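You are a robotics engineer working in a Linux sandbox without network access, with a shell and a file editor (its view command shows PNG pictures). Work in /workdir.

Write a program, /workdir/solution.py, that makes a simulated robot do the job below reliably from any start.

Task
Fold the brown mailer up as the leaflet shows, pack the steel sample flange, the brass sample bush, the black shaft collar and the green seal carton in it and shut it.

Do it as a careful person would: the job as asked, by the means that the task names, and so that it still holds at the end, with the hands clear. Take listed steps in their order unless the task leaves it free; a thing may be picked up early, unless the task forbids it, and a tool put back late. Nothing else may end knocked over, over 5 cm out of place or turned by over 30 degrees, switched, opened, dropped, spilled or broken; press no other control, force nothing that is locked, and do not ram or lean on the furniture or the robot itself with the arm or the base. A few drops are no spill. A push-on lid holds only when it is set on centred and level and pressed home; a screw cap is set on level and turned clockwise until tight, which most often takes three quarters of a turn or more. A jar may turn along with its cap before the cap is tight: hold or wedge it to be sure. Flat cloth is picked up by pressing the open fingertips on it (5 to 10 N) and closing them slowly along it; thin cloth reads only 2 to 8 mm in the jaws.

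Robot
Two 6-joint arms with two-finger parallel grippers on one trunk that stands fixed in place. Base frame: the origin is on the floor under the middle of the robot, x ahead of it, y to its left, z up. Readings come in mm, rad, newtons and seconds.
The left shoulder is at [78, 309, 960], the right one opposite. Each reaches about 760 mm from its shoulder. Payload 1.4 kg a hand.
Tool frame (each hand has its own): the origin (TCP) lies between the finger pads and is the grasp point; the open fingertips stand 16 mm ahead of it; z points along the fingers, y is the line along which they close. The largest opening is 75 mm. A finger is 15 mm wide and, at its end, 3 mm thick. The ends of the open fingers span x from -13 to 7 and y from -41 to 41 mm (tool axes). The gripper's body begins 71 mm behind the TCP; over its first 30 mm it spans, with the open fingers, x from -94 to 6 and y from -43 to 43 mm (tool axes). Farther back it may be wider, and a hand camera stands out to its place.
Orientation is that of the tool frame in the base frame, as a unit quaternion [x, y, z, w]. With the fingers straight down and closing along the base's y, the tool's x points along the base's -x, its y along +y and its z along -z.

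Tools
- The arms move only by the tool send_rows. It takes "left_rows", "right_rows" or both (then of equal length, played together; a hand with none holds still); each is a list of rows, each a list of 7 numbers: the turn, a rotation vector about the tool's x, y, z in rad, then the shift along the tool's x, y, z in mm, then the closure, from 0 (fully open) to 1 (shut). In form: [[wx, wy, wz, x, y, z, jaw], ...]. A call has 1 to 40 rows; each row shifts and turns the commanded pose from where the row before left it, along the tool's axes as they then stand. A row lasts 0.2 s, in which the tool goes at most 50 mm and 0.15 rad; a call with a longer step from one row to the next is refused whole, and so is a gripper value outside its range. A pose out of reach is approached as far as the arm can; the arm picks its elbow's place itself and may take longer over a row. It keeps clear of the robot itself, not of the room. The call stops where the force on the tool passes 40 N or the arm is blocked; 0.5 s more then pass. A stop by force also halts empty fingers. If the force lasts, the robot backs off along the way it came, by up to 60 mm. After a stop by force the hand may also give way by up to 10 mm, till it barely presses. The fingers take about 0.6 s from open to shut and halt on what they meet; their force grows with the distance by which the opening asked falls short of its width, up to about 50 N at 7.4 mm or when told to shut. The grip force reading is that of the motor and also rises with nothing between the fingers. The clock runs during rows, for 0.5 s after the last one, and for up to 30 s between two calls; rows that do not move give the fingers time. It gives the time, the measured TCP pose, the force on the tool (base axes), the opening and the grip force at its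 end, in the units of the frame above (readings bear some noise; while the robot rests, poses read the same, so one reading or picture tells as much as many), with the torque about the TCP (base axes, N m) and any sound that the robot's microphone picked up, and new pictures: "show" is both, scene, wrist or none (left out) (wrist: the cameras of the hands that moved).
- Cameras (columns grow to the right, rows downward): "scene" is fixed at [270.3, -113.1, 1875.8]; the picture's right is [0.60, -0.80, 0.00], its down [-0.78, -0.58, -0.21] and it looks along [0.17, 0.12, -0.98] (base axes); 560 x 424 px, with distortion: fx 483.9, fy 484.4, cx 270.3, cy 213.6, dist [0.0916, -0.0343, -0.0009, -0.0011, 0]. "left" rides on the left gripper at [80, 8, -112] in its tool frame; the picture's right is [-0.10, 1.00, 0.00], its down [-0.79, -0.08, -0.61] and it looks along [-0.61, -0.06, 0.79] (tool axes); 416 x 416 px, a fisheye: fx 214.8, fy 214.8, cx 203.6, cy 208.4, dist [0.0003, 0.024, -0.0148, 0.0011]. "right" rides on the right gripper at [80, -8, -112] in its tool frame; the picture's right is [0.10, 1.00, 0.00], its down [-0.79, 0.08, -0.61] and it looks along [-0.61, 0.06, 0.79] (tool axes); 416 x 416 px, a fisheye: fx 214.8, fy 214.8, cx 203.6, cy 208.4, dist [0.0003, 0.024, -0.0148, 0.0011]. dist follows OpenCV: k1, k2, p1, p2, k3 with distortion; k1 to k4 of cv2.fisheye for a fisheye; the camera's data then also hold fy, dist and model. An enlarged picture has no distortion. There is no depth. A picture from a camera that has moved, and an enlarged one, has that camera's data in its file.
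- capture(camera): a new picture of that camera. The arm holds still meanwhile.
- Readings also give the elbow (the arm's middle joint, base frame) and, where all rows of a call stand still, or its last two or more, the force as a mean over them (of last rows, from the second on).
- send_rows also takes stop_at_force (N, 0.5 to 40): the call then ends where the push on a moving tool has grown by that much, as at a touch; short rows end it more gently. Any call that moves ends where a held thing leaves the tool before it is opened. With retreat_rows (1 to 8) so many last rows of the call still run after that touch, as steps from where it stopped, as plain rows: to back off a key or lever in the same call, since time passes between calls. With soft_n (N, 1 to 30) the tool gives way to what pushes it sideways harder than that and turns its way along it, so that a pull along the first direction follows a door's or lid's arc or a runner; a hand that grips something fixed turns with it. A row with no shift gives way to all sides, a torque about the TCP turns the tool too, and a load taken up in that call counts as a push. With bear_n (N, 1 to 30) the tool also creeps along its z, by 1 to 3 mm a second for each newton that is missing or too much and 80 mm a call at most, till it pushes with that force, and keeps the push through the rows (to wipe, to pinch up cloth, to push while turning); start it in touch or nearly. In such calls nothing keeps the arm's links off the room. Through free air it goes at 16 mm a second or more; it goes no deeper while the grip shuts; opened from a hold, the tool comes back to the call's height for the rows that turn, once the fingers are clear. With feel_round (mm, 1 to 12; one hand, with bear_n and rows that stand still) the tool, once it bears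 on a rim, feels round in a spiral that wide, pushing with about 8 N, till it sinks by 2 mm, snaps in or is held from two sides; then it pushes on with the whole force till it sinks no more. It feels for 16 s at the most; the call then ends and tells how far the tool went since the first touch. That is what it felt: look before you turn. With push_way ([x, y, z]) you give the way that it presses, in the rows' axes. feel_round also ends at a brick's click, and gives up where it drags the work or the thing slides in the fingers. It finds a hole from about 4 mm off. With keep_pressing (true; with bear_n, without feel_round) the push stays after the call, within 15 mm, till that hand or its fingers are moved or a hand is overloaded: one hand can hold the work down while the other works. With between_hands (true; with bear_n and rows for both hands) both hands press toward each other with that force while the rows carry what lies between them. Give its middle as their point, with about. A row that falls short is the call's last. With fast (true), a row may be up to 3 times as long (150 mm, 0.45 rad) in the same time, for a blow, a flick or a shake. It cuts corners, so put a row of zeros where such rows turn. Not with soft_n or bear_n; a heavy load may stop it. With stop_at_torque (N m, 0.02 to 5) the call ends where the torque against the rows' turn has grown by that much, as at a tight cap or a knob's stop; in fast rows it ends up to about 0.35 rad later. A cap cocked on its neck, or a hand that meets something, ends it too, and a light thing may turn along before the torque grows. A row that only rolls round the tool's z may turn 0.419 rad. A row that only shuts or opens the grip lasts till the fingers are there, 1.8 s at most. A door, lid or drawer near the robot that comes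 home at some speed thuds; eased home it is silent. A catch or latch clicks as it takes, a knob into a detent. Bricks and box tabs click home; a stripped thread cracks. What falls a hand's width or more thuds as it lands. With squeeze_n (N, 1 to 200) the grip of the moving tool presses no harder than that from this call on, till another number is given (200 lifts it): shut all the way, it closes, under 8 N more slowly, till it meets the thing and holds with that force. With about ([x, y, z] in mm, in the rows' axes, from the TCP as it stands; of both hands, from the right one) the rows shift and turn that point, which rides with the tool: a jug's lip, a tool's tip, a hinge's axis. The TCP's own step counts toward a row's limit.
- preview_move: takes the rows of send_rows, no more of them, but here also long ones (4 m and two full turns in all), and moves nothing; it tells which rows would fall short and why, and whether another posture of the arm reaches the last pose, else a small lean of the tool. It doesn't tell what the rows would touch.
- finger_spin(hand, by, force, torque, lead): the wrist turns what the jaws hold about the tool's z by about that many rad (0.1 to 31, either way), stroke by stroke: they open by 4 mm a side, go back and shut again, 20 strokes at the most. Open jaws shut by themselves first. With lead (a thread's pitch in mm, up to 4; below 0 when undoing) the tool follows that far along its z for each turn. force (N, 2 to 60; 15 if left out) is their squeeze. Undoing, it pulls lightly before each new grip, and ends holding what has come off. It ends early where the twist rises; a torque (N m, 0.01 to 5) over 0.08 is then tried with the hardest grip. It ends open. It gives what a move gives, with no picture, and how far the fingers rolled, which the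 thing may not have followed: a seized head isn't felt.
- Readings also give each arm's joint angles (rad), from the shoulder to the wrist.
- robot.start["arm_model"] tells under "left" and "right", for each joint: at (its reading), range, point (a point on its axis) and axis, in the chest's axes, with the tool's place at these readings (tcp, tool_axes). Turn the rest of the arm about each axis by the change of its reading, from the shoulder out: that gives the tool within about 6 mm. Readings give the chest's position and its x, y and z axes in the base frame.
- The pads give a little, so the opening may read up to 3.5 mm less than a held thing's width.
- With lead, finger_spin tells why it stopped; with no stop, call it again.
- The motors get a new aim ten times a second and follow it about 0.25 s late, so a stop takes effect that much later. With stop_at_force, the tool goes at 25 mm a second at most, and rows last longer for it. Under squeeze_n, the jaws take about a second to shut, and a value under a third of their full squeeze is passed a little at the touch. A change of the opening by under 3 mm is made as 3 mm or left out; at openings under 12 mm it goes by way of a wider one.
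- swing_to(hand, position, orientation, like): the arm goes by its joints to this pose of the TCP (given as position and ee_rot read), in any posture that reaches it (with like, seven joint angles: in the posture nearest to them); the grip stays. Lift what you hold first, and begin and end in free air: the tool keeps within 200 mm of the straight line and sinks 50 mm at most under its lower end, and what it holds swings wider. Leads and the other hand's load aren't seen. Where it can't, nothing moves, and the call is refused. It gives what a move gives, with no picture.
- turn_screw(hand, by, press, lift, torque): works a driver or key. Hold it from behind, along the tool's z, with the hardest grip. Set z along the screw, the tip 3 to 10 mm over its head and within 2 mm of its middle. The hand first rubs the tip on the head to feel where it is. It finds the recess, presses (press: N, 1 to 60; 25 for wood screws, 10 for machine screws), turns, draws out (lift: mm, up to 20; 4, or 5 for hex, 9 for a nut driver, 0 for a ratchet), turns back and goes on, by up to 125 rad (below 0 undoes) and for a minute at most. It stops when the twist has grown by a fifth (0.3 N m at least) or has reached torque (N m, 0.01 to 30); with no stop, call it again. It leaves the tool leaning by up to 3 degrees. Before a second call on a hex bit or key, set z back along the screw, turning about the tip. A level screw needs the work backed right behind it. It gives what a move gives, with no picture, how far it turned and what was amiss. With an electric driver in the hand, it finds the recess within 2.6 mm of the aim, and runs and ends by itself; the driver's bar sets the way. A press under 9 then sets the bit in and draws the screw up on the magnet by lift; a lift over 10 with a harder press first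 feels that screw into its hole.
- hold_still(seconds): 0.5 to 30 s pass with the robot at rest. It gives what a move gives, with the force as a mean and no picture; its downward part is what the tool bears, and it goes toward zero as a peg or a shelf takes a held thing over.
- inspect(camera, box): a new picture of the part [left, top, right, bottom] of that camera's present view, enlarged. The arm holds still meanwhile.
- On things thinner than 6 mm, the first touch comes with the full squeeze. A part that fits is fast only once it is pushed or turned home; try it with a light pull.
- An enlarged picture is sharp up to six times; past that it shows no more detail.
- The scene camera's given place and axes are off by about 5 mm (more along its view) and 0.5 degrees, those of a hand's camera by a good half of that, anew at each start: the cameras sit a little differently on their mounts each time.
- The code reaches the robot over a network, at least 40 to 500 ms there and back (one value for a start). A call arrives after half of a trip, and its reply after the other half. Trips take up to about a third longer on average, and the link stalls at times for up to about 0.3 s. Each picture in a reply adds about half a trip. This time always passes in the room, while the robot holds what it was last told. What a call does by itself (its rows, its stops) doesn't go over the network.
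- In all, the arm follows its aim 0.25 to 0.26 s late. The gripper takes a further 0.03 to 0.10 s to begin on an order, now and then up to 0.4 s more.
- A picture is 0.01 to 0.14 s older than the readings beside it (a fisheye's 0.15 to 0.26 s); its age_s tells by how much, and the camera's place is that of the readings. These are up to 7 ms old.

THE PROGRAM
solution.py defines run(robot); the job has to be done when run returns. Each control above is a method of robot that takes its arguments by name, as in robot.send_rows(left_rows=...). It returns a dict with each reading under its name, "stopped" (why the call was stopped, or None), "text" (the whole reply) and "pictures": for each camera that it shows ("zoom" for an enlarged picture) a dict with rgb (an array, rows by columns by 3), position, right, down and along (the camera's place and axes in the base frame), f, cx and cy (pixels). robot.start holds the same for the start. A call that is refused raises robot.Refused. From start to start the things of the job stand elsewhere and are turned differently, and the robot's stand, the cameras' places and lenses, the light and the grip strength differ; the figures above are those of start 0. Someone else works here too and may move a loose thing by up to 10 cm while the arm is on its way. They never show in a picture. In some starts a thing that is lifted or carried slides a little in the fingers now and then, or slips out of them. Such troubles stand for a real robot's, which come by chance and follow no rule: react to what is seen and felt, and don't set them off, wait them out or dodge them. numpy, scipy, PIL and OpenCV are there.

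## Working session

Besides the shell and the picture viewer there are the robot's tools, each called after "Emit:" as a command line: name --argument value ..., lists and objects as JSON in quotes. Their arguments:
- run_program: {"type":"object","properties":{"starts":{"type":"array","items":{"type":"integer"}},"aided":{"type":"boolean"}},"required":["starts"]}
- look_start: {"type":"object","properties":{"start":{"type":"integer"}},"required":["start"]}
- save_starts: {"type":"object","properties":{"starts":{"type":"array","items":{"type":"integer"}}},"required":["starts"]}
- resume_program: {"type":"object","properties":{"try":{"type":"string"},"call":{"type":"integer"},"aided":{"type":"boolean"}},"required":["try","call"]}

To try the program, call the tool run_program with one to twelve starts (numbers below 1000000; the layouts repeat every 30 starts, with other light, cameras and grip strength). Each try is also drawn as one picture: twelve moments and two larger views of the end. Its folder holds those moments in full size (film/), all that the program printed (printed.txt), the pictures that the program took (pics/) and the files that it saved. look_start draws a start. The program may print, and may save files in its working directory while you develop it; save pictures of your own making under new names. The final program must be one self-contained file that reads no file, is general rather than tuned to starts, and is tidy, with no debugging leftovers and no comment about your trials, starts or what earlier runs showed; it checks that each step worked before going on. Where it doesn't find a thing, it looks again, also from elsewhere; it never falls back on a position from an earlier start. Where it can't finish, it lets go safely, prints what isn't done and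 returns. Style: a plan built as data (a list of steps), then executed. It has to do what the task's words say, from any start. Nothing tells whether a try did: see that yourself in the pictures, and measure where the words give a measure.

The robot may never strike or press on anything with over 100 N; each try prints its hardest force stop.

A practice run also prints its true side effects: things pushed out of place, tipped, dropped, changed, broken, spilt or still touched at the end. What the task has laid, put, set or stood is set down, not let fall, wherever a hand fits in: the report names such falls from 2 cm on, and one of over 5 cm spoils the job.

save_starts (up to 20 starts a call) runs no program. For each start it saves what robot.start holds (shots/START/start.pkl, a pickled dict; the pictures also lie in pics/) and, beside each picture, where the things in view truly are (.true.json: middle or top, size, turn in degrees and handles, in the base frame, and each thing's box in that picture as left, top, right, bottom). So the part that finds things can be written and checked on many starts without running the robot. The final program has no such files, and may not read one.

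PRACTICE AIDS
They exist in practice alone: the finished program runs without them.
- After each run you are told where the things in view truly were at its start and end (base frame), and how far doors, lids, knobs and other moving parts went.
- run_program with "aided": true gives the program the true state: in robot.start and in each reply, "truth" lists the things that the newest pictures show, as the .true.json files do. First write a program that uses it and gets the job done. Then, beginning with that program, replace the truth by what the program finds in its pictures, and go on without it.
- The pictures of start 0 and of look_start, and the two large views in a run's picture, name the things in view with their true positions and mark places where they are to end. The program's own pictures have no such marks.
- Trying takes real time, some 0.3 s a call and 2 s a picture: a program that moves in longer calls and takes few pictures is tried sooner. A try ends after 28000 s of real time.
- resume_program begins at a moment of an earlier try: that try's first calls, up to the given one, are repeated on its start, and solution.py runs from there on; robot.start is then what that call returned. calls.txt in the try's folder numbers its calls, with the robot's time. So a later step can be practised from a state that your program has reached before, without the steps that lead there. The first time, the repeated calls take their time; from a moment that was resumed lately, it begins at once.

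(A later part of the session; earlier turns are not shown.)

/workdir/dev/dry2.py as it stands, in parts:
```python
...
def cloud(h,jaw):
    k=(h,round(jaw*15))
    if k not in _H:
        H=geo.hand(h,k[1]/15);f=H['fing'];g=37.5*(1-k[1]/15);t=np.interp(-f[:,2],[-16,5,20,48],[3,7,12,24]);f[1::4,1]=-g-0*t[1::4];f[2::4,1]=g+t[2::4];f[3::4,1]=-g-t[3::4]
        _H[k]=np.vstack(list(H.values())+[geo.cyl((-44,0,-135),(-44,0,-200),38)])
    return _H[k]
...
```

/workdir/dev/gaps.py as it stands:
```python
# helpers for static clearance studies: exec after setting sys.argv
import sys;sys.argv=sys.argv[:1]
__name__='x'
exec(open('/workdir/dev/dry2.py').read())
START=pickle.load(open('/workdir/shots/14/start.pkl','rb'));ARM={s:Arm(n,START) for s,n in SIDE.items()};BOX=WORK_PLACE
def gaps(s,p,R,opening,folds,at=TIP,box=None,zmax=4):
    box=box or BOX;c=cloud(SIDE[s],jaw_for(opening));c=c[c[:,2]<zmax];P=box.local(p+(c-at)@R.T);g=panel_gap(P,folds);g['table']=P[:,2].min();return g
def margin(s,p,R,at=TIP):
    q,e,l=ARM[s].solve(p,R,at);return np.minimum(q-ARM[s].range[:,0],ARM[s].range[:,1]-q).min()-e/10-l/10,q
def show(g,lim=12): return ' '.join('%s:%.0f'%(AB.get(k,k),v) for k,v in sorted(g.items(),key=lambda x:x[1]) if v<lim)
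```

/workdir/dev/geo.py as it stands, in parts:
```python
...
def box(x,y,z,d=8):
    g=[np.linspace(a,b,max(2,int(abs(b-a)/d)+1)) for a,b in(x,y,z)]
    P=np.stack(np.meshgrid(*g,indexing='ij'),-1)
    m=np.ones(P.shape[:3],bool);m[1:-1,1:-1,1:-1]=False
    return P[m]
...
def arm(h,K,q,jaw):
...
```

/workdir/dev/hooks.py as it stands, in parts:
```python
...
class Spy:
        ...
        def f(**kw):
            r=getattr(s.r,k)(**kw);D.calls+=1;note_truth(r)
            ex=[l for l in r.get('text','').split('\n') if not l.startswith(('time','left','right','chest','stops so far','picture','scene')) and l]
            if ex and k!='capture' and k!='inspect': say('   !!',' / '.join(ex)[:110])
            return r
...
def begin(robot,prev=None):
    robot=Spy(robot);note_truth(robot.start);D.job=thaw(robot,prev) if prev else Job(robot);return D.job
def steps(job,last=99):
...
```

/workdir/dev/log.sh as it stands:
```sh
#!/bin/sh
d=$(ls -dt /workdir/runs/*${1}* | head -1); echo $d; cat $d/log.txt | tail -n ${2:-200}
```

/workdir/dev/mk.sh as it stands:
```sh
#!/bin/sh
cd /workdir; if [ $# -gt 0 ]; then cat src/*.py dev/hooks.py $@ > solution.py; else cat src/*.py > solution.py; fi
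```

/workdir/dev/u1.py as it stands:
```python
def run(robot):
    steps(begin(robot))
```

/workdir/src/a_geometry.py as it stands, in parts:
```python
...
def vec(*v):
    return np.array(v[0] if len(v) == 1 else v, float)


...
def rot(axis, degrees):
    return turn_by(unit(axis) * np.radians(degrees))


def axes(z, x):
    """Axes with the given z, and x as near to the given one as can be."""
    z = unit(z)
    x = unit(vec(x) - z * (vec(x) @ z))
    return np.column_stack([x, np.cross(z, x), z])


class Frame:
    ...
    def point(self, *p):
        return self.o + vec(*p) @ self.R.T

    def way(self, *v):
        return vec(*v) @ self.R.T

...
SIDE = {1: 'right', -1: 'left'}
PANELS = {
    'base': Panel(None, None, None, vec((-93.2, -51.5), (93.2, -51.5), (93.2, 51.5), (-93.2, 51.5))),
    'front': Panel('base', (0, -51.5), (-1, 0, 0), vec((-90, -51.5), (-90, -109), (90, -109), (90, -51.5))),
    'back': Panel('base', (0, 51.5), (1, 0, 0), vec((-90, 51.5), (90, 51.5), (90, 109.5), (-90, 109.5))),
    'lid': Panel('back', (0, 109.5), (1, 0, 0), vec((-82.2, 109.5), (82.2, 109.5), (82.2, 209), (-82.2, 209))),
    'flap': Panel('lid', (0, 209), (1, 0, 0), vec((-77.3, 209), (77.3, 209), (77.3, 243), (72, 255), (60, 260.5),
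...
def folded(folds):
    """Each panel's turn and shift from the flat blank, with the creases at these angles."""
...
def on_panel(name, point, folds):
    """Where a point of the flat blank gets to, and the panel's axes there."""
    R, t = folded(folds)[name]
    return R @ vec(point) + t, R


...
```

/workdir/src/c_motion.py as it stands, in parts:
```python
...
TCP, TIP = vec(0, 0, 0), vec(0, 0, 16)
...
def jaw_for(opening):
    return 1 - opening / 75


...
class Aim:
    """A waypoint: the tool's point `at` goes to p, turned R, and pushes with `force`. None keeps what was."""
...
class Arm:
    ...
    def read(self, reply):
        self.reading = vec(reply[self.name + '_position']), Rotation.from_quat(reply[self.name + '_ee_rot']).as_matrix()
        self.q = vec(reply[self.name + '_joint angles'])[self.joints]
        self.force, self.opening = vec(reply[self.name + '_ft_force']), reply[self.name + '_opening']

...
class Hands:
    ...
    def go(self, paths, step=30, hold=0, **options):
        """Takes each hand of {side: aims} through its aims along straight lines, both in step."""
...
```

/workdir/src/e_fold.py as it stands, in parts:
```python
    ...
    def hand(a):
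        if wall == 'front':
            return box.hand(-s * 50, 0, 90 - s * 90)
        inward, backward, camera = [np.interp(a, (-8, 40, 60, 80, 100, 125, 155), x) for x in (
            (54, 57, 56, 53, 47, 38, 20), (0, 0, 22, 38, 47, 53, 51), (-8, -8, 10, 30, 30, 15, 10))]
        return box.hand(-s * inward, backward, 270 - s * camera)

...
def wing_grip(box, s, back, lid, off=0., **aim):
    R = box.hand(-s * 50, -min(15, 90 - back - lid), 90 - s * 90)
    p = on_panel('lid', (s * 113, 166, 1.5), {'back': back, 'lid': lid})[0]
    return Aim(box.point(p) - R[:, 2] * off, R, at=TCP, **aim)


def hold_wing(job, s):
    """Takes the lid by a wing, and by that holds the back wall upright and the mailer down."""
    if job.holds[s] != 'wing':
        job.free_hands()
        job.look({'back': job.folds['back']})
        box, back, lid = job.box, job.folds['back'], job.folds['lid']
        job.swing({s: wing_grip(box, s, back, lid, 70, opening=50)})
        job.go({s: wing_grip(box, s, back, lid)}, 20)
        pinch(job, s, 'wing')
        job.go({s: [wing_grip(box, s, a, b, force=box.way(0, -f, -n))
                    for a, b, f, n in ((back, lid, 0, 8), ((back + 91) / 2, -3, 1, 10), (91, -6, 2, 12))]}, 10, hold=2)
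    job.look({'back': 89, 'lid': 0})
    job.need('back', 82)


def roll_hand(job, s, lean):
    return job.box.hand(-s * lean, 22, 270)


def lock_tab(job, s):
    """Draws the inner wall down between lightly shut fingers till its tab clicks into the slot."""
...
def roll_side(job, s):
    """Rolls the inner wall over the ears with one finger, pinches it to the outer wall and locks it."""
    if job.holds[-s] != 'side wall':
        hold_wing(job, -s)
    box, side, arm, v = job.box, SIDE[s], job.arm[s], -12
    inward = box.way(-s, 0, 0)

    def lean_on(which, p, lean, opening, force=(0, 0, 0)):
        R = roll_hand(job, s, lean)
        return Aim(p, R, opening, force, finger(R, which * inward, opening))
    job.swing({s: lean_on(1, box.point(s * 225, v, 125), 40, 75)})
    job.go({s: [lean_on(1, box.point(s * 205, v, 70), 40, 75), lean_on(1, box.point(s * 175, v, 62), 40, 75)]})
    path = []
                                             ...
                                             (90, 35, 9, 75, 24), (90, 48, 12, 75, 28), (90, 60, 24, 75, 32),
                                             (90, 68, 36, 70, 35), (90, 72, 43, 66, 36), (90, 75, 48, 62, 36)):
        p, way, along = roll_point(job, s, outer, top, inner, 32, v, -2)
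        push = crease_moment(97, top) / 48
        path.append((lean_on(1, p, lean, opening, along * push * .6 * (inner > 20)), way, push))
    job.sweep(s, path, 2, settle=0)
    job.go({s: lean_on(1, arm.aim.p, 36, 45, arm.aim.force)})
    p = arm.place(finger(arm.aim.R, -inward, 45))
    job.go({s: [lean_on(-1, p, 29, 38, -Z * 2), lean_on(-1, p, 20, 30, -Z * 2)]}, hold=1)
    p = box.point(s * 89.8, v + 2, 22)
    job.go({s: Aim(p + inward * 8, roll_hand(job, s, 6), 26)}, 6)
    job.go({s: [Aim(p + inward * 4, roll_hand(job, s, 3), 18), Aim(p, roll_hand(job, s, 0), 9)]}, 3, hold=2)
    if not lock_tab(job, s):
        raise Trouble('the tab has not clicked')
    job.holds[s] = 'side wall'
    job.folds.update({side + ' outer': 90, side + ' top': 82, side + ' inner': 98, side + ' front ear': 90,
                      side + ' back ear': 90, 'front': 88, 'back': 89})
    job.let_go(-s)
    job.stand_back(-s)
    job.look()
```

```bash
cd /workdir && sh dev/log.sh
```

```text
/workdir/runs/048_start14
resumed at 392.8 393.5 step 9
== c173 t394 9 raise the left side
c174 R 52,-52,35 e-1,1,-1 F6,-2,16 op2 lfe=85 fw=89 lbe=80 bw=68 rfe=84 rbe=80 @416,6,-89,0
   look c176 err -0,-1,-0.3 fw 90(89) rfe 76(84) lfe 75(85)
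c177 L -249,-18,62 e1,-3,2 F1,-2,-0
c178 R 58,-51,41 e-2,1,-1 F-2,0,-2 op2 L -238,-18,17 e2,-3,1 F0,-1,0 ro=8 @416,5,-89,8
c179 L -192,-21,8 e2,-6,-1 F-1,0,-0
c180 R 55,-52,35 e1,1,-0 F4,-2,16 op2 lo=8 lt=6 li=5 ro=1 @417,2,-90,0
c181 L -155,-19,77 e3,-4,-0 F-2,4,-2 lo=45 lt=8
c182 L -82,-19,101 e4,-4,0 F-1,4,-1 lfe=89 lo=89 lbe=89
c183 L -236,-17,72 e-1,-2,2 F1,-2,1 lfe=85 lo=42 lt=1 li=1
c184 L -237,-15,130 e-2,-0,-0 F-1,2,-2
   look c187 err -1,-1,0.1 rfe 76(84) bw 68(69) lbe 81(89) lo 41(42)
== c187 t419 10 raise the right side
c188 R 49,-49,37 e-3,4,2 F1,-1,1 op24 fw=84
c189 R 71,-57,117 e2,-2,-0 F1,-0,-1 op24
c190 R 71,-56,129 e1,-1,-1 F-0,-1,-1 op24
c191 lbe=80
   look c193 err -2,0,-0.1 fw 85(84) rfe 76(84)
c194 L -63,-57,119 e3,-3,0 F0,1,0 op30
c195 L -63,-58,84 e2,-3,0 F0,-0,1 op30
c196 L -51,-55,37 e2,-2,1 F-1,-0,0 op30
c197 L -50,-55,36 e3,-2,1 F-1,-0,0 op2 fw=88
c198 L -52,-55,36 e1,-3,0 F-2,-1,16 op2
   look c200 err -2,0,-0.1 fw 89(88) rfe 76(84)
c201 R 252,-12,57 e2,3,-3 F-1,-2,0
c202 L -57,-55,42 e1,-2,1 F-0,-1,0 op2 R 241,-16,15 e1,-1,-1 F1,1,0 @416,5,-91,9
c203 R 195,-14,7 e1,1,-2 F0,2,-2
c204 L -54,-56,36 e-2,-3,0 F-2,-1,13 op2 ro=9 ri=4 rt=5 @416,6,-90,0
c205 R 158,-14,76 e0,1,-1 F2,3,-2 ro=44 ri=7 rt=8
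c206 R 84,-16,98 e-2,-1,-3 F1,2,-0 rfe=90 ro=90 rbe=90
c207 R 235,-15,70 e0,0,-0 F-1,-1,1 rfe=84 ro=42 ri=1 rt=1
c208 R 236,-13,127 e1,2,-3 F-1,-1,-1
   look c211 err -2,-1,0.4 bw 69(70) rbe 80(90) ro 42(42)
== c211 t460 11 roll and lock the right side
c212 L -51,-57,36 e0,-2,1 F0,1,-1 op24 fw=84
c213 L -69,-57,122 e0,0,4 F-1,-0,-2 op24
c214 L -70,-58,133 e-1,-1,3 F1,-0,-1 op24
c215 rbe=80
   look c217 err -0,-0,0.1 bw 70(70)
c219 L -112,89,108 e1,-3,-0 F-1,6,-0 op50
c220 L -111,86,108 e2,-7,-0 F-0,1,0 op2 bw=72 lw=-3 lid=7
c221 L -114,53,110 e-1,-2,-6 F-1,3,10 op2 lo=39 lbe=87 lw=-0 lid=-3 @416,5,-91,2
   look c223 err -5,-1,0.1 bw 91(72) lid -4(-3)
c224 R 225,-12,123 e0,0,-2 F1,0,0
c225 R 176,-14,59 e1,-2,-3 F1,1,1
c226 R 131,-11,90 e-3,1,0 F1,-1,-2 ro=68 rbe=88
c227 R 81,-12,94 e1,-0,-3 F3,-3,2 rfe=90 ro=90 ri=12 rt=18 @414,6,-92,2
c228 R 64,-12,77 e2,-0,-6 F1,0,3 rt=57 @413,7,-93,1
c229 R 49,-3,69 e-6,9,12 F2,-0,5 op70 rt=73 @417,5,-90,1
c230 R 53,2,62 e-5,14,16 F1,-1,8 op62 lw=-3 ri=16 @419,4,-89,0
   !! stopped in row 1 (right hand): the held thing left the tool; the commanded pose is now the measured one
c232 R 61,8,57 e2,20,10 F4,1,4 op43 ri=29 @422,6,-88,0
c233 R 100,22,41 e2,9,9 F5,-1,7 op30 lw=-8 rt=91 @426,4,-83,0
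   !! stopped in row 5 (right hand): the held thing left the tool; the commanded pose is now the measured one
c235 R 83,12,39 e1,22,17 F3,-0,5 op24 lw=-5 ri=47 rt=96 @423,7,-86,0
c236 R 85,5,37 e-5,15,15 F6,-3,4 op16 lbe=84 ri=62 @419,9,-88,0
c237 R 85,7,39 e-0,2,1 F2,-3,-0 op18 lbe=80 @418,9,-86,1
c238 R 86,3,36 e1,-2,-2 F4,-3,15 op18
c239 R 87,2,33 e2,-4,-4 F2,-3,22 op18
TROUBLE the tab has not clicked
== c239 t510 trouble
```

```bash
cd /workdir && for r in 039 040 041; do echo $r; cat runs/$r*/log.txt | cut -c1-140; done; sed -n '/^def roll/,$p' dev/ops2.py; cat dev/t23.py
```

```text
039
t182 l tip -191,-37,113 e -1,3,3 F -0,0,-1 op26 rt=24 ro=45 lbe=-10 rfe=84 rbe=74 @400,-4,-89
t185 l tip -112,92,114 e 1,1,5 F 0,-4,1 op68 lbe=-10 rt=24 bw=70 ro=45 @400,-4,-89
t186 l tip -112,88,113 e 1,-3,4 F -1,-2,3 op2 lw=-3 lbe=-10 lid=11 rt=24 bw=71 ro=44 @404,-5,-90 tilt1
t189 l tip -115,60,114 e -2,3,-2 F 0,3,10 op2 lbe=-10 rt=24 bw=88 @404,-5,-90 tilt2
t189 l tip -115,60,114 e -2,3,-2 F 0,3,10 op2 lbe=-10 rt=24 bw=88 @404,-5,-90 tilt2
t194 r tip 162,-14,75 e -1,-2,1 F 0,-1,2 op75 rt=24 lbe=-10 ro=40 rfe=84 rbe=83 @404,-5,-90 tilt2
t195 r tip 119,-14,95 e -3,-2,3 F -0,2,-1 op75 rt=24 ro=64 lbe=-10 rfe=85 rbe=87 @404,-5,-91 tilt2
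      lag -2.4 model 0.3 bias -0.4
t197 r tip 63,-14,82 e 1,-2,-1 F 3,-2,2 op75 rt=48 ri=8 ro=90 rfe=90 rbe=90 lbe=-10 fw=84 @402,-4,-91 tilt2
      lag -0.3 model 1.7 bias -0.5
t199 r tip 52,-11,63 e -3,1,6 F 0,0,4 op70 rt=79 ro=90 rfe=90 ri=9 rbe=90 lbe=-10 fw=84 bw=88 @402,-4,-91 tilt1
      lag 6.6 model 2.2 bias 0.3
t200 r tip 57,-8,47 e -1,4,1 F -1,1,3 op62 lw=-2 ro=90 rt=95 rfe=90 ri=16 rbe=90 lbe=-10 rw=-2 fw=85 bw=88 @405,-5,-89 tilt1
      lag 1.7 model 2.4 bias 0.5
t202 r tip 59,-9,46 e 1,3,-1 F -1,0,0 op46 lw=-2 rt=95 ro=90 rfe=90 ri=22 rbe=90 lbe=-10 fw=85 bw=89 @405,-6,-89 tilt1
t203 r tip 96,-6,20 e -1,-2,-0 F -1,-0,1 op38 lw=-2 rfe=90 ro=90 rt=97 ri=36 rbe=90 lbe=-10 fw=85 bw=89 @405,-5,-89 tilt1
t204 r tip 96,-9,20 e -0,-4,-1 F 1,-1,1 op28 rfe=90 ro=90 ri=53 rt=98 rbe=90 lbe=-10 fw=86 bw=89 @404,-5,-90 tilt1
t206 r tip 95,-11,20 e -2,-6,-0 F 2,-2,4 op21 rfe=89 ro=89 ri=63 rt=98 rbe=89 lbe=-10 fw=86 bw=89 @404,-5,-90 tilt1
t207 r tip 92,-11,23 e -5,-6,2 F 3,-3,8 op20 rfe=89 ri=63 ro=89 rt=98 rbe=89 lbe=-10 fw=86 bw=89 @404,-5,-90 tilt1
t208 r tip 89,-10,23 e -7,-6,2 F 4,-3,6 op20 rfe=89 ri=63 ro=89 rt=97 rbe=89 lbe=-10 fw=86 bw=89 @404,-5,-90
t211 r tip 94,-4,22 e -11,0,2 F -3,1,-1 op38 lw=-3 rfe=89 ro=89 ri=56 rt=97 rbe=89 lbe=-10 fw=86 bw=89 @407,-6,-88
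040
t210 r tip 82,-11,25 e -0,-1,4 F 1,-2,2 op26 rfe=89 ri=57 ro=90 rt=98 rbe=89 lbe=-10 fw=86 bw=89 @404,-5,-90 tilt1
   !! stopped in row 3 (right hand): the held thing left the tool; the commanded pose is now the measured one
t213 r tip 87,-10,25 e 1,0,4 F 2,0,2 op15 rfe=89 ri=91 ro=89 rt=78 rbe=89 lbe=-10 fw=86 bw=90 @404,-4,-90
   !! stopped in row 3 (right hand): the held thing left the tool; the commanded pose is now the measured one
t216 r tip 87,-8,25 e -0,2,4 F 0,0,-1 op14 ri=107 rfe=89 ro=90 rt=70 rbe=90 lbe=-10 fw=86 bw=91 @405,-3,-91
t218 r tip 89,-9,24 e -1,1,3 F -4,1,0 op11 ri=108 rfe=90 ro=90 rt=70 rbe=90 lbe=-10 fw=86 bw=91 @404,-4,-91
t219 r tip 90,-10,24 e -0,-0,3 F 2,-2,2 op9 ri=112 rfe=90 ro=90 rt=68 rbe=90 lbe=-10 fw=86 bw=91 @404,-4,-91
t222 r tip 88,-9,23 e -2,1,2 F 1,-1,1 op38 rfe=89 ro=88 ri=87 rt=69 rbe=89 lbe=-10 fw=86 bw=91 @405,-4,-90
041
t221 r tip 90,-8,25 e -0,0,1 F -1,-2,-3 op9 ri=112 rfe=90 ro=90 rt=68 lbe=-10 fw=86 bw=91 @404,-4,-91
    grip 8.3 9.2
t223 r tip 91,-10,24 e -0,-1,0 F 1,-0,2 op9 ri=112 rfe=90 ro=90 rt=68 lbe=-10 fw=86 bw=91 @403,-4,-91
    grip 8.3 9.2
t225 r tip 92,-12,23 e 1,-3,-1 F 1,-2,8 op9 ri=110 rfe=90 ro=90 rt=70 lbe=-10 fw=86 lid=-2 bw=91 @403,-3,-91
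    grip 8.4 9.2
   !! heard: click
t227 r tip 92,-14,21 e 1,-5,-3 F -1,1,12 op9 rfe=90 ri=100 ro=90 rt=80 lbe=-10 fw=88 bw=91 @403,-3,-91
    grip 9.4 9.2
t229 r tip 90,-12,18 e -2,2,-3 F -1,2,5 op10 rfe=90 ri=100 ro=90 rt=80 lbe=-10 fw=88 bw=91 @403,-4,-91
    grip 5.6 9.8
t231 r tip 89,-11,18 e -0,1,-0 F 2,-2,4 op10 rfe=90 ri=100 ro=90 rt=80 lbe=-10 fw=88 bw=91 @403,-4,-91
    grip 4.3 9.6
t233 r tip 88,-11,19 e -1,1,2 F 1,-2,1 op14 rfe=89 ri=99 ro=90 rt=80 lbe=-10 fw=88 bw=91 @403,-4,-91
    grip 0.1 13.6
t235 r tip 87,-11,21 e -1,-0,2 F 1,0,-1 op38 rfe=89 ri=99 ro=90 rt=80 lbe=-10 fw=88 bw=91 @404,-4,-91
    grip 0.1 37.6
def roll(b,s,V=-12):
    M=b.M;h=HAND[s];n='rl'[s<0];a=b.arm[h]
    def chain(out,top,inner,r):
        ang={n+'o':out,n+'t':top,n+'i':inner};T=folded(ang)[n+'i'][0]
        return M.P(on(n+'i',(s*(158.1+r),V,-2),**ang)),M.V(T[:,2]),M.V(s*T[:,0]),ang
    Rj=lambda t:pose2(M,-s*t,22,270);pts=[];inn=M.V(-s,0,0)
    b.go(**{h:[W(M.P(s*200,V,125),Rj(20),0,off=finger(Rj(20),inn,0)),W(M.P(s*163,V,74),off=finger(Rj(20),inn,0))]},quiet=False)
    for out,top,inner,gap,t in((46,24,2,75,20),(62,28,4,75,22),(78,38,8,75,25),(90,48,12,75,28),(90,60,24,75,32),(90,68,36,70,35),(90,72,43,66,36),(90,75,48,62,36)):
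        p,nr,al,ang=chain(out,top,inner,32);j=jaw_for(gap);f=crease(97,top)/38*min(1,(top-24)/15)
        pts.append((W(p,Rj(t),j,F=al*f*.6*(inner>20),off=finger(Rj(t),inn,j),**ang),nr,f))
    sweep(b,h,cut(pts,2),brace=0,settle=0,step=12)
    w=a.aim;j=jaw_for(45)
    b.go(**{h:W(w.p,jaw=j,F=w.F,off=finger(w.R,inn,j))},quiet=False)
    p=a.tip(finger(w.R,-inn,j))
    for gap,t,top,inner in((38,29,80,56),(30,20,85,66)):
        j=jaw_for(gap);b.go(**{h:W(p,Rj(t),j,F=-Z_*2,off=finger(Rj(t),-inn,j),**chain(90,top,inner,0)[3])},quiet=False,hold=1)
    p=M.P(s*89.8,V+2,22)
    b.go(**{h:W(p+inn*8,Rj(6),jaw_for(26),**chain(90,90,66,0)[3])},quiet=False,step=6)
    b.go(**{h:[W(p+inn*4,Rj(3),jaw_for(18),**chain(90,90,80,0)[3]),W(p,Rj(0),jaw_for(9),**chain(90,90,90,0)[3])]},quiet=False,step=3,hold=2)
    return lock(b,s)
def lock(b,s):
    h=HAND[s];a=b.arm[h];p=a.tip();b.heard=''
    b.go(**{h:W(p,jaw=1)},hold=4,squeeze_n=7,quiet=False)
    for N in(16,24):
        b.go(**{h:W(p,F=-Z_*N)},hold=3,quiet=False)
        if 'click' in b.heard: break
    b.go(**{h:W(a.tip(),F=-Z_*10)},squeeze_n=200,hold=2,quiet=False)
    return 'click' in b.heard
def wing_grip(M,s,bw,lid=0,jaw=None,F=(0,0,0),back=0):
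    R=pose2(M,-s*50,-min(15,90-bw-lid),90-90*s)
    return W(M.P(on('lid',(s*113,166,1.5),bw=bw,lid=lid))-R[:,2]*back,R,jaw,F,TCP,bw=bw,lid=lid)
def prop(b,s):
    M=b.M;h=HAND[s];bw=b.ang.get('bw',70)
    b.go(**{h:[wing_grip(M,s,bw,0,.1,back=55),wing_grip(M,s,bw,0,.1)]},quiet=False,step=20)
    b.go(**{h:wing_grip(M,s,bw,0,1)},hold=2,quiet=False)
    b.go(**{h:[wing_grip(M,s,a,l,1,F=M.V(0,-f,-N)) for a,l,f,N in((bw,0,0,8),(80,-3,1,10),(91,-8,2,12))]},hold=2,quiet=False,step=10)
def closeup(b,h,P,w=45):
    p=b.shot(h);c=project(p,P);r=b.robot.inspect(camera=h,box=[int(c[0]-w),int(c[1]-w),int(c[0]+w),int(c[1]+w)]);return r['pictures']['zoom']

def unprop(b,s):
    h=HAND[s];a=b.arm[h];M=b.M
    b.go(**{h:[wing_grip(M,s,90,l,1,F=M.V(0,f,0)) for l,f in((-8,0),(-25,2),(-42,3))]},quiet=False,hold=1,step=15)
    b.go(**{h:wing_grip(M,s,90,-27,1)},quiet=False,step=15)
    w=a.aim;b.go(**{h:[W(w.p,off=w.off),W(w.p,jaw=.5,off=w.off)]},hold=2)
    b.go(**{h:[W(w.p-w.R[:,2]*70,off=w.off),W(b.M.P(s*200,40,130),off=w.off)]},quiet=False)
def run(robot):
    b=Bot(robot,'040');a=b.R
    M=locate(b,b.M);p=a.tip()
    def g(w,**k): b.go(right=w,quiet=False,hold=4,step=6,**k);say('    grip',b.r['right_grasp_force'],b.r['right_opening'])
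    g(W(p,jaw=1),squeeze_n=7)
    g(W(p,F=-Z_*8))
    g(W(p,F=-Z_*16))
    g(W(p,F=-Z_*22))
    g(W(a.tip(),F=-Z_*8),squeeze_n=3)
    g(W(a.tip(),F=-Z_*3),squeeze_n=1)
    g(W(a.tip(),jaw=jaw_for(14)),squeeze_n=200)
    g([W(a.tip()),W(a.tip(),jaw=.5)])
```

View /workdir/runs/048_start14/film.png

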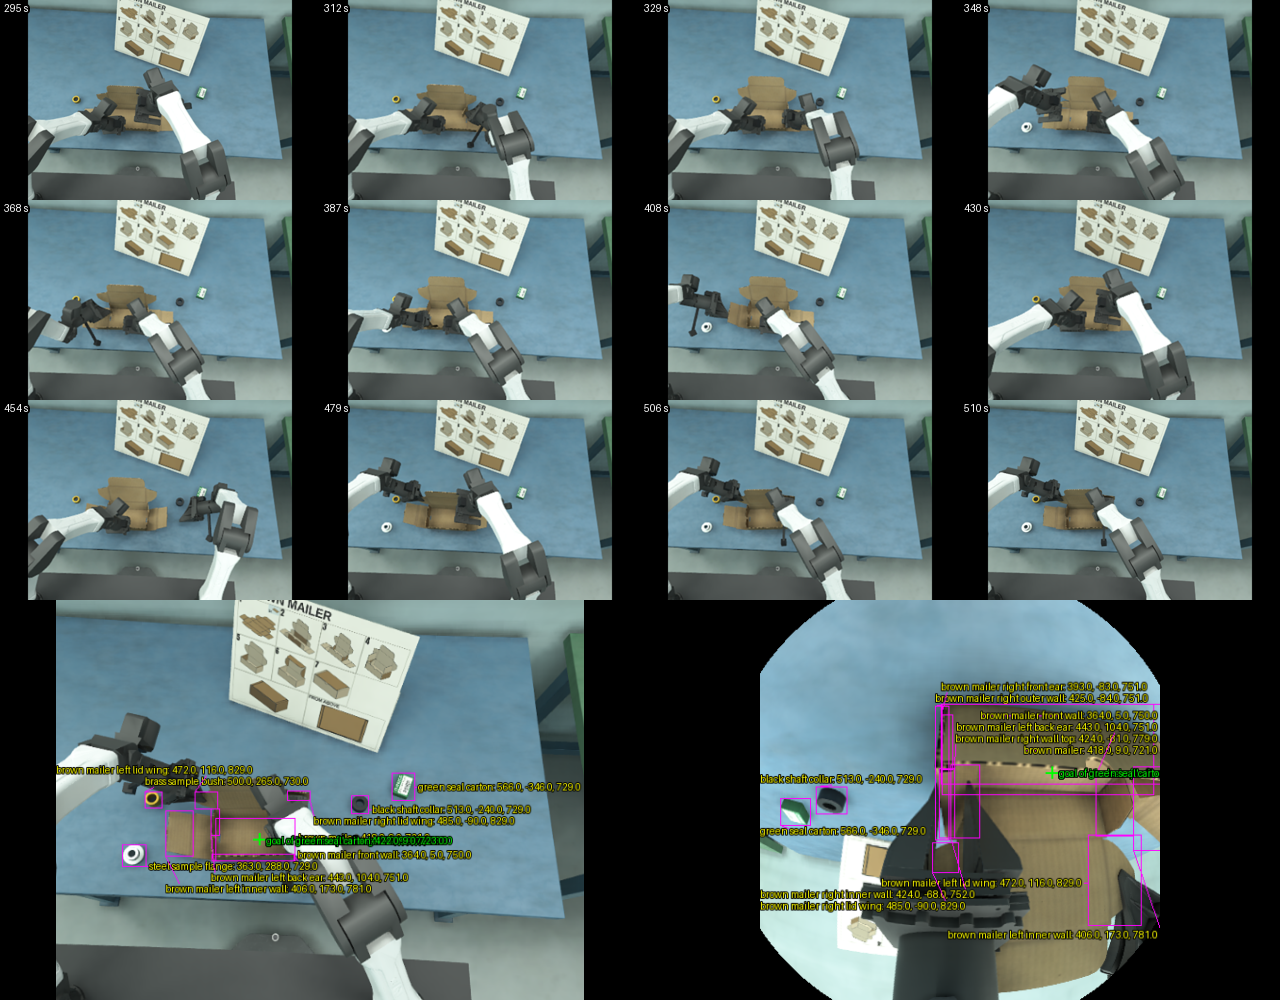

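```bash
cd /workdir
python3 - <<'E'
p='src/e_fold.py';s=open(p).read()
s=s.replace('''    p = on_panel('lid', (s * 113, 166, 1.5), {'back': back, 'lid': lid})[0]
    return Aim(box.point(p) - R[:, 2] * off, R, at=TCP, **aim)
''','''    p, inward = on_panel('lid', (s * 70, 166, 1.5), {'back': back, 'lid': lid})[0], box.way(-s * 42, 0, 0)
    return Aim(box.point(p) - R[:, 2] * off, R, at=inward @ R, **aim)
''')
s=s.replace("(91, -6, 2, 12))]","(91, -7, 2, 13))]")
s=s.replace("return job.box.hand(-s * lean, 22, 270)","return job.box.hand(-s * lean, 27, 270)")
s=s.replace("box, side, arm, v = job.box, SIDE[s], job.arm[s], -12","box, side, arm, v = job.box, SIDE[s], job.arm[s], -16")
s=s.replace("p = box.point(s * 89.8, v + 2, 22)","p = box.point(s * 89.8, v + 3, 21)")
open(p,'w').write(s)
E
cat > dev/u2.py <<'E'
def run(robot):
    steps(begin(robot,'048'))
E
python3 dev/dry2.py dev/u1.py 14 -v | sed -n '/11 roll/,$p' | grep -v 'r.fw\|l.fw' | cut -c1-150|sed -n '4,20p;28,40p'; sh dev/mk.sh dev/u2.py
```

```text
  ~rl free_hands:86/stand_back:80 g102 h78 t142 x291..445 j0.63 l0  
  ~l roll_side:273/hold_wing:245 g183 h99 t149 x352..537 j0.38 l0  
  l roll_side:273/hold_wing:246 g244 h99 t104 x420..534 j0.46 l0  
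  l hold_wing:247/pinch:121 g244 h99 t105 x421..529 j0.66 l0 l.lw:-1 
  l roll_side:273/hold_wing:248 g244 h99 t105 x373..529 j0.66 l0 l.lw:-1 
  ~r run:2/roll_side:280 g264 h99 t84 x245..491 j0.69 l0  
  r run:2/roll_side:281 g401 h99 t21 x244..451 j0.68 l0 r.ri:7 
  r roll_side:289/sweep:61 g337 h99 t28 x240..452 j0.64 l0 r.ri:-1 
  r roll_side:289/sweep:61 g268 h99 t71 x240..443 j0.66 l0 r.ri:-1 
  r roll_side:289/sweep:61 g267 h99 t57 x234..444 j0.71 l0 r.rt:8 r.ri:-1 
  r roll_side:289/sweep:61 g268 h99 t25 x234..448 j0.69 l0 r.ro:-1 r.rt:-1 r.ri:-1 
  r roll_side:289/sweep:61 g278 h99 t18 x233..448 j0.68 l0 r.ro:-1 r.rt:-1 r.ri:-1 
  r run:2/roll_side:290 g272 h99 t27 x239..446 j0.69 l0 r.rfe:7 r.rbe:7 r.ro:1 r.rt:-1 r.ri:-1 
  r run:2/roll_side:292 g231 h99 t28 x238..444 j0.70 l0 r.rfe:4 r.rbe:6 r.ro:4 r.rt:2 r.ri:-1 r.rw:7 
  l roll_side:301/let_go:72 g187 h99 t108 x382..508 j0.67 l0 l.lw:1 
  l roll_side:301/let_go:73 g213 h99 t128 x412..513 j0.47 l0 l.lw:6 
  l roll_side:302/stand_back:78 g259 h99 t167 x414..513 j0.47 l0  
  l roll_side:289/sweep:61 g146 h98 t25 x234..448 j0.69 l0 l.lo:-1 l.lt:-1 l.li:-1 
  l roll_side:289/sweep:61 g157 h99 t18 x233..448 j0.68 l0 l.lo:-1 l.lt:-1 l.li:-1 
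  l run:2/roll_side:290 g151 h99 t27 x239..446 j0.69 l0 l.lfe:7 l.lbe:7 l.lo:1 l.lt:-1 l.li:-1 
  l run:2/roll_side:292 g111 h97 t28 x238..444 j0.70 l0 l.lfe:4 l.lbe:6 l.lo:4 l.lt:2 l.li:-1 l.lw:7 
  r roll_side:301/let_go:73 g61 h82 t57 x203..422 j0.89 l0 r.ro:7 r.rt:7 r.ri:8 
  r roll_side:302/stand_back:78 g86 h92 t141 x203..399 j0.96 l0  
  ~r roll_side:302/stand_back:80 g89 h73 t141 x206..451 j0.63 l0  
== c1 t0 end
```

Emit:
resume_program --try "048_start14" --call 211 --aided true

```text
start 14: the program ran to its end; ended at 539 s after 46 calls; force stops 0; side effects: sample box right side is still touched; sample box right inner is still touched; sample box left side is still touched; sample box left inner is still touched; picture: runs/049_start14/film.png
truly, at the start (base frame, mm): brown mailer middle [414.0, -15.0, 721.0], turned -84.0 degrees; steel sample flange middle [363.0, 288.0, 729.0], turned -167.0 degrees; brown mailer inside top [418.0, -15.0, 723.0], turned -84.0 degrees; brass sample bush middle [500.0, 265.0, 730.0], turned 93.0 degrees; black shaft collar middle [505.0, -233.0, 729.0], turned 64.0 degrees; green seal carton middle [566.0, -346.0, 729.0], turned -19.0 degrees; brown mailer left front ear middle [324.0, 89.0, 721.0], turned to -0.0 degrees (shut 90.0, open 0.0); brown mailer left outer wall middle [402.0, 107.0, 721.0], turned to -0.0 degrees (shut 90.0, open 0.0); brown mailer left wall top middle [398.0, 139.0, 721.0], turned to -0.0 degrees (shut 90.0, open 0.0); brown mailer left inner wall middle [395.0, 170.0, 721.0], turned to -0.0 degrees (shut 90.0, open 0.0); brown mailer front wall middle [334.0, -23.0, 721.0], turned to 0.0 degrees (shut 90.0, open 0.0); brown mailer left back ear middle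 [481.0, 105.0, 721.0], turned to 0.0 degrees (shut 90.0, open 0.0); brown mailer back wall middle [494.0, -7.0, 721.0], turned to -0.0 degrees (shut 90.0, open 0.0); brown mailer right front ear middle [347.0, -135.0, 721.0], turned to -0.0 degrees (shut 90.0, open 0.0); brown mailer left lid wing middle [563.0, 104.0, 721.0], turned to 0.0 degrees (shut 90.0, open 0.0); brown mailer right outer wall middle [427.0, -137.0, 721.0], turned to -0.0 degrees (shut 90.0, open 0.0)
truly, at the end (base frame, mm): brown mailer middle [415.0, 6.0, 721.0], turned -91.0 degrees; brown mailer inside top [419.0, 6.0, 723.0], turned -91.0 degrees; brass sample bush middle [500.0, 265.0, 730.0], turned 93.0 degrees; black shaft collar middle [513.0, -240.0, 729.0], turned 55.0 degrees; green seal carton middle [566.0, -346.0, 729.0], turned -19.0 degrees; brown mailer left front ear middle [387.0, 97.0, 750.0], turned to 89.4 degrees (shut 90.0, open 0.0); brown mailer right front ear middle [385.0, -84.0, 750.0], turned to 89.4 degrees (shut 90.0, open 0.0); brown mailer right outer wall middle [414.0, -87.0, 751.0], turned to 89.7 degrees (shut 90.0, open 0.0); brown mailer right inner wall middle [414.0, -81.0, 752.0], turned to 97.0 degrees (shut 90.0, open 0.0); brown mailer left inner wall middle [416.0, 85.0, 753.0], turned to 74.8 degrees (shut 90.0, open 0.0); brown mailer left outer wall middle [416.0, 100.0, 751.0], turned to 89.4 degrees (shut 90.0, open 0.0); brown mailer left wall top middle [416.0, 97.0, 780.0], turned to 88.7 degrees (shut 90.0, open 0.0); brown mailer right wall top middle [414.0, -84.0, 780.0], turned to 83.5 degrees (shut 90.0, open 0.0); brown mailer left back ear middle [445.0, 96.0, 749.0], turned to 89.4 degrees (shut 90.0, open 0.0); brown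 mailer front wall middle [363.0, 7.0, 750.0], turned to 88.4 degrees (shut 90.0, open 0.0); brown mailer left lid wing middle [469.0, 109.0, 830.0], turned to -0.8 degrees (shut 90.0, open 0.0)
truly, parts that move: brown mailer left front ear turns from 90 (shut) to 0 (open) degrees: -0 at the start, -0 to 90 on the way, 89.4 at the end; brown mailer left outer wall turns from 90 (shut) to 0 (open) degrees: -0 at the start, -0 to 90.4 on the way, 89.4 at the end; brown mailer left wall top turns from 90 (shut) to 0 (open) degrees: -0 at the start, -0 to 98.6 on the way, 88.7 at the end; brown mailer left inner wall turns from 90 (shut) to 0 (open) degrees: -0 at the start, -0 to 74.8 on the way, 74.8 at the end; brown mailer front wall turns from 90 (shut) to 0 (open) degrees: 0 at the start, 0 to 88.8 on the way, 88.4 at the end; brown mailer left back ear turns from 90 (shut) to 0 (open) degrees: 0 at the start, 0 to 90 on the way, 89.4 at the end; brown mailer back wall turns from 90 (shut) to 0 (open) degrees: -0 at the start, -0 to 92.7 on the way, 91.2 at the end; brown mailer right front ear turns from 90 (shut) to 0 (open) degrees: -0 at the start, -0 to 90.1 on the way, 89.4 at the end
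```

```bash
cd /workdir && sh dev/log.sh
```

```text
/workdir/runs/049_start14
resumed at 459.9 460.6 step 11
== c211 t461 11 roll and lock the right side
c212 L -52,-57,35 e-1,-3,1 F1,2,-1 op24 lfe=84 lo=41 fw=84 lbe=80 bw=70 rfe=84 ro=42 rbe=90 @415,6,-90,0
c213 L -69,-57,122 e-0,-1,4 F1,0,-2 op24
c214 L -70,-57,133 e-1,-0,3 F-0,-0,-1 op24
c215 L -109,-22,182 e-4,-4,2 F0,-2,-1 rbe=80
   look c217 err -1,0,0.3 bw 70(70)
c219 L -69,89,107 e1,-3,-2 F-0,2,-0 op50
c220 L -67,87,108 e3,-5,-0 F-0,1,-1 op2 bw=72 lw=-3 lid=7 @419,4,-91,1
c221 L -69,54,108 e1,-2,-8 F1,2,12 op2 lbe=88 lid=-5
   look c223 err -3,-1,0.3 bw 92(72) lid -4(-5)
c224 R 225,-15,124 e0,1,-1 F-0,-0,-0 bw=93
c225 R 176,-16,59 e1,-0,-3 F1,-0,1
c226 R 131,-16,90 e-3,-0,0 F1,-0,-2 ro=68 rt=3
c227 R 82,-17,92 e2,-1,-4 F4,-2,3 rfe=89 lw=-0 ro=88 ri=14 rt=20 rbe=89 rw=-4 @417,5,-92,1
c228 R 64,-17,77 e3,-1,-6 F3,-0,3 rt=52
c229 R 53,-14,60 e-2,2,2 F0,1,3 op70 ri=30 rt=70 rw=-2
c230 R 56,-14,49 e-2,2,3 F-0,0,4 op62 ri=45
c231 R 59,-14,43 e1,2,-3 F1,1,-0 op45 ri=42 rt=84
c232 R 97,-11,16 e0,-1,-3 F2,-2,2 op27 ri=63 rt=92
c233 R 82,-12,20 e0,1,-1 F1,-1,1 op25 ri=68
c234 R 89,-11,21 e-1,2,-0 F1,-1,1 op9 ri=110 rt=70
c235 R 91,-10,20 e1,1,-1 F1,-2,1 op9
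   !! heard: click
c236 R 91,-15,11 e2,-4,-10 F-2,1,11 op9 fw=88 ri=98 rt=82
c237 R 91,-14,11 e-1,1,-0 F-0,0,17 op8
c238 L -70,48,105 e2,-3,-3 F1,-0,0 op24
c239 L -131,51,162 e-2,-4,-4 F-0,-2,-1 op24
c240 L -131,51,161 e-2,-4,-4 F0,-1,-1 op24
   look c243 err 1,-2,-0.2
== c243 t511 12 roll and lock the left side
c244 L -225,-19,125 e0,-3,-0 F1,-2,1
c245 L -174,-20,61 e1,-4,-1 F-1,0,2
c246 L -129,-20,90 e5,-4,0 F-0,2,-2 lfe=87 lo=70
c247 L -80,-18,95 e-0,-2,-1 F-2,-1,0 lfe=90 lo=90 lt=16 li=12
c248 L -65,-18,82 e-3,-2,-1 F-1,-1,3 lt=44
c249 L -56,-21,55 e-1,-5,-2 F-0,2,3 op70 lt=91
c250 L -59,-20,46 e-0,-4,0 F-1,0,5 op62 lt=99 li=16
c251 L -59,-21,44 e-1,-5,-2 F-0,-0,1 op45 li=20
c252 L -96,-18,22 e1,-2,2 F-0,-1,1 op30 li=46
c253 L -83,-18,24 e-1,-5,3 F-3,-3,2 op25 li=58
c254 L -85,-17,27 e5,-4,6 F-3,-2,4 op19 lt=91 li=72
c255 L -85,-17,28 e-0,0,1 F-0,1,-1 op20
c256 L -88,-23,23 e-3,-6,-5 F-2,3,8 op20 li=75 @415,6,-91,0
c257 L -90,-26,21 e-5,-9,-6 F-0,4,15 op20
TROUBLE the tab has not clicked
== c257 t539 trouble
```

```bash
cd /workdir
python3 - <<'E'
p='src/e_fold.py';s=open(p).read()
a=s.index("    p = box.point(s * 89.8, v + 3, 21)");b=s.index("    if not lock_tab(job, s):")
s=s[:a]+'''    p = box.point(s * 89.8, v + 3, 20)
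    for _ in range(3):
        job.go({s: Aim(p + inward * 9, roll_hand(job, s, -2), 28)}, 6)
        job.go({s: [Aim(p + inward * 6, roll_hand(job, s, 0), 22), Aim(p + inward * 3, roll_hand(job, s, 5), 16),
                    Aim(p, roll_hand(job, s, 9), 8)]}, 3, hold=2, squeeze_n=200)
        if arm.opening < 12:
            break
    job.go({s: Aim(p, roll_hand(job, s, 2))})
'''+s[b:]
s=s.replace("lean_on(-1, p, 29, 38, -Z * 2), lean_on(-1, p, 20, 30, -Z * 2)]}, hold=1)","lean_on(-1, p, 29, 38, -Z * 2), lean_on(-1, p, 20, 32, -Z * 2)]})")
open(p,'w').write(s)
E
cat > dev/u2.py <<'E'
def run(robot):
    steps(begin(robot,'049'))
E
python3 dev/dry2.py dev/u1.py 14 -v | sed -n '/12 roll/,$p' | cut -c1-150|tail -12; sh dev/mk.sh dev/u2.py
```

```text
  l run:2/roll_side:292 g117 h99 t28 x238..444 j0.70 l0 l.lfe:3 l.lbe:6 l.lo:4 l.lt:2 l.li:-1 l.lw:7 
  l run:2/roll_side:295 g45 h73 t29 x234..437 j0.81 l0 l.fw:5 l.lfe:-1 l.lbe:7 
  l run:2/roll_side:296 g55 h80 t29 x238..435 j0.82 l0 l.fw:6 l.lfe:-1 l.lbe:7 l.li:8 
  l run:2/roll_side:300 g68 h87 t29 x236..434 j0.86 l0 l.fw:5 l.lfe:-1 
  l roll_side:301/lock_tab:261 g68 h87 t30 x236..433 j0.90 l0 l.fw:5 l.lfe:-1 
  l roll_side:301/lock_tab:263 g68 h87 t30 x199..433 j0.90 l0 l.fw:5 l.lfe:-1 
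  l roll_side:301/lock_tab:265 g73 h87 t30 x208..433 j0.90 l0 l.fw:5 l.lfe:-1 
  r roll_side:306/let_go:72 g67 h87 t29 x217..433 j0.90 l0 r.fw:5 r.rfe:-1 r.rbe:8 r.ro:1 r.rt:-1 r.ri:1 
  r roll_side:306/let_go:73 g74 h88 t55 x199..422 j0.86 l0 r.rt:7 r.ri:7 
  r roll_side:307/stand_back:78 g101 h99 t140 x203..399 j0.93 l0  
  ~r roll_side:307/stand_back:80 g104 h82 t141 x206..451 j0.63 l0  
== c1 t0 end
```

```bash
cd /workdir && cat >> dev/gaps.py <<'E'
from scipy.ndimage import distance_transform_edt
LO=vec(-200,-170,-9);CELL=1.5;SHAPE=(267,200,160)
def field(f,skip=()):
    occ=np.zeros(SHAPE,bool)
    for n,(R,t) in folded(f).items():
        if n in skip: continue
        o=PANELS[n].outline;g=np.stack(np.meshgrid(np.arange(o[:,0].min(),o[:,0].max()+.1,1),np.arange(o[:,1].min(),o[:,1].max()+.1,1)),-1).reshape(-1,2)
        g=g[[cv2.pointPolygonTest(o.astype(np.float32),tuple(map(float,x)),False)>=0 for x in g]]
        i=np.round((np.c_[g,np.full(len(g),1.5)]@R.T+t-LO)/CELL).astype(int);i=i[((i>=0)&(i<SHAPE)).all(1)];occ[tuple(i.T)]=1
    occ[:,:,:6]=1
    return (distance_transform_edt(~occ)*CELL-1.5).astype(np.float32)
def fgap(F,P): return map_coordinates(F,((P-LO)/CELL).T,order=1,mode='nearest')
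LOCKED={'front':88.5,'back':90,'lid':-2,**{f'{s} {k}':v for s in('left','right') for k,v in(('outer',90),('top',82),('inner',98),('front ear',90),('back ear',90))}}
E
cat > /tmp/t.py <<'E'
exec(open('/workdir/dev/gaps.py').read())
import itertools
from scipy.optimize import minimize
F=field(LOCKED,('base',));F0=F.copy()
IT={'flange':(-1,26,24,19,15.5),'bush':(-1,34,17,20,13),'collar':(1,40,20,18,12.5),'carton':(1,38,0,19,12.5)}
def thin(h,w):
    c=cloud(h,jaw_for(w));g=w/2;f=c[c[:,2]>-54].copy();t=np.interp(-f[:,2],[-16,5,20,48],[3,7,12,24]);f[:,1]=np.sign(f[:,1])*np.minimum(g+t,44)
    b=c[c[:,2]<=-54].copy();b[:,1]=np.clip(b[:,1],-44,44)
    return np.vstack([np.unique(f.round(1),axis=0),b[::2]])-vec(0,0,11)
def run_opt(order,cw,seed):
    CL={n:thin(SIDE[IT[n][0]],(cw if n=='carton' else IT[n][1])+9) for n in IT};rng=np.random.default_rng(seed)
    def sd(n,x,P):
        d=P[:,:2]-x[:2];z=P[:,2]-3
        if n=='carton':
            q=np.abs(d@rot(Z,x[2])[:2,:2])-((28,19) if cw==38 else (19,28));r=np.hypot(*np.maximum(q,0).T)+np.minimum(q.max(1),0);o=[(r,z-19)]
        else: r=np.hypot(*d.T);o=[(r-24,z-6),(r-13,z-19)] if n=='flange' else [(r-IT[n][2],z-IT[n][3])]
        return np.min([np.hypot(np.maximum(a,0),np.maximum(b,0))+np.minimum(np.maximum(a,b),0) for a,b in o],0)
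    A=np.radians(np.arange(0,360,15));CIR=np.c_[np.cos(A),np.sin(A)];SQ=CIR/np.abs(CIR).max(1)[:,None]
    def rim(n,x):
        o=CIR*IT[n][2] if n!='carton' else (SQ*((28,19) if cw==38 else (19,28)))@rot(Z,x[2])[:2,:2].T
        return np.c_[o+x[:2],np.full(24,5)]
    def parts(x):
        x=x.reshape(4,4);o={}
        for i,n in enumerate(order):
            u,v,b,l=x[i];R=rot(Z,b)@rot(Y,l)@axes(-Z,X);P=CL[n]@R.T+(u,v,3+IT[n][4])
            o[n+' box']=fgap(F,P[P[:,2]>22]).min();r=rim(n,x[i])
            o[n+' lim']=min((84 if n=='flange' else 79)-np.abs(r[:,0]).max(),r[:,1].min()+44,51-r[:,1].max())
            lo,hi=(205,400) if IT[n][0]>0 else (140,335)
            o[n+' rng']=min(b-lo+8,hi-b+8,l-LMIN+8,58-l)
            low=P[P[:,2]<40]
            for j in range(i): o[n+'|'+order[j]]=min(sd(order[j],x[j],r).min(),sd(order[j],x[j],low).min()+2)
        return o
    def cost(x): g=vec(list(parts(x).values()));return np.log(np.exp(-g/1.).sum())
    x=np.concatenate([(IT[n][0]*rng.uniform(0,55),rng.uniform(-15,30),270+IT[n][0]*rng.uniform(-40,100),rng.uniform(15,45)) for n in order]);c=cost(x);sig=6
    for k in range(1800):
        y=x.copy();i=rng.integers(4);y[4*i:4*i+4]+=rng.normal(size=4)*sig*(1,.7,2.5,1)*(rng.random(4)<.6) if 0 else rng.normal(size=4)*sig*vec(1,.7,2.5,1)*(rng.random(4)<.6);d=cost(y)
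        if d<c: x,c=y,d
        sig=8*(1-k/1800)**2+.4
    p=parts(x);return min(p.values()),order,cw,x.reshape(4,4).round().astype(int).tolist(),{k:round(float(v)) for k,v in p.items() if v<min(p.values())+2}
LMIN=0
from multiprocessing import Pool
jobs=[(o,cw,s) for s,o in enumerate(list(itertools.permutations(IT))*2) for cw in (38,56)]
with Pool(2) as P: R=P.starmap(run_opt,jobs)
for r in sorted(R,key=lambda r:-r[0])[:10]: print('%.1f'%r[0],*r[1:4])
E
time timeout 560 python3 /tmp/t.py
```

```text
Traceback (most recent call last):
  File "/tmp/t.py", line 43, in <module>
    with Pool(2) as P: R=P.starmap(run_opt,jobs)
                         ~~~~~~~~~^^^^^^^^^^^^^^
_pickle.PicklingError: Can't pickle <function run_opt at 0x7fb330340720>: import of module 'x' failed

real	0m2.301s
user	0m1.816s
sys	0m0.538s
```

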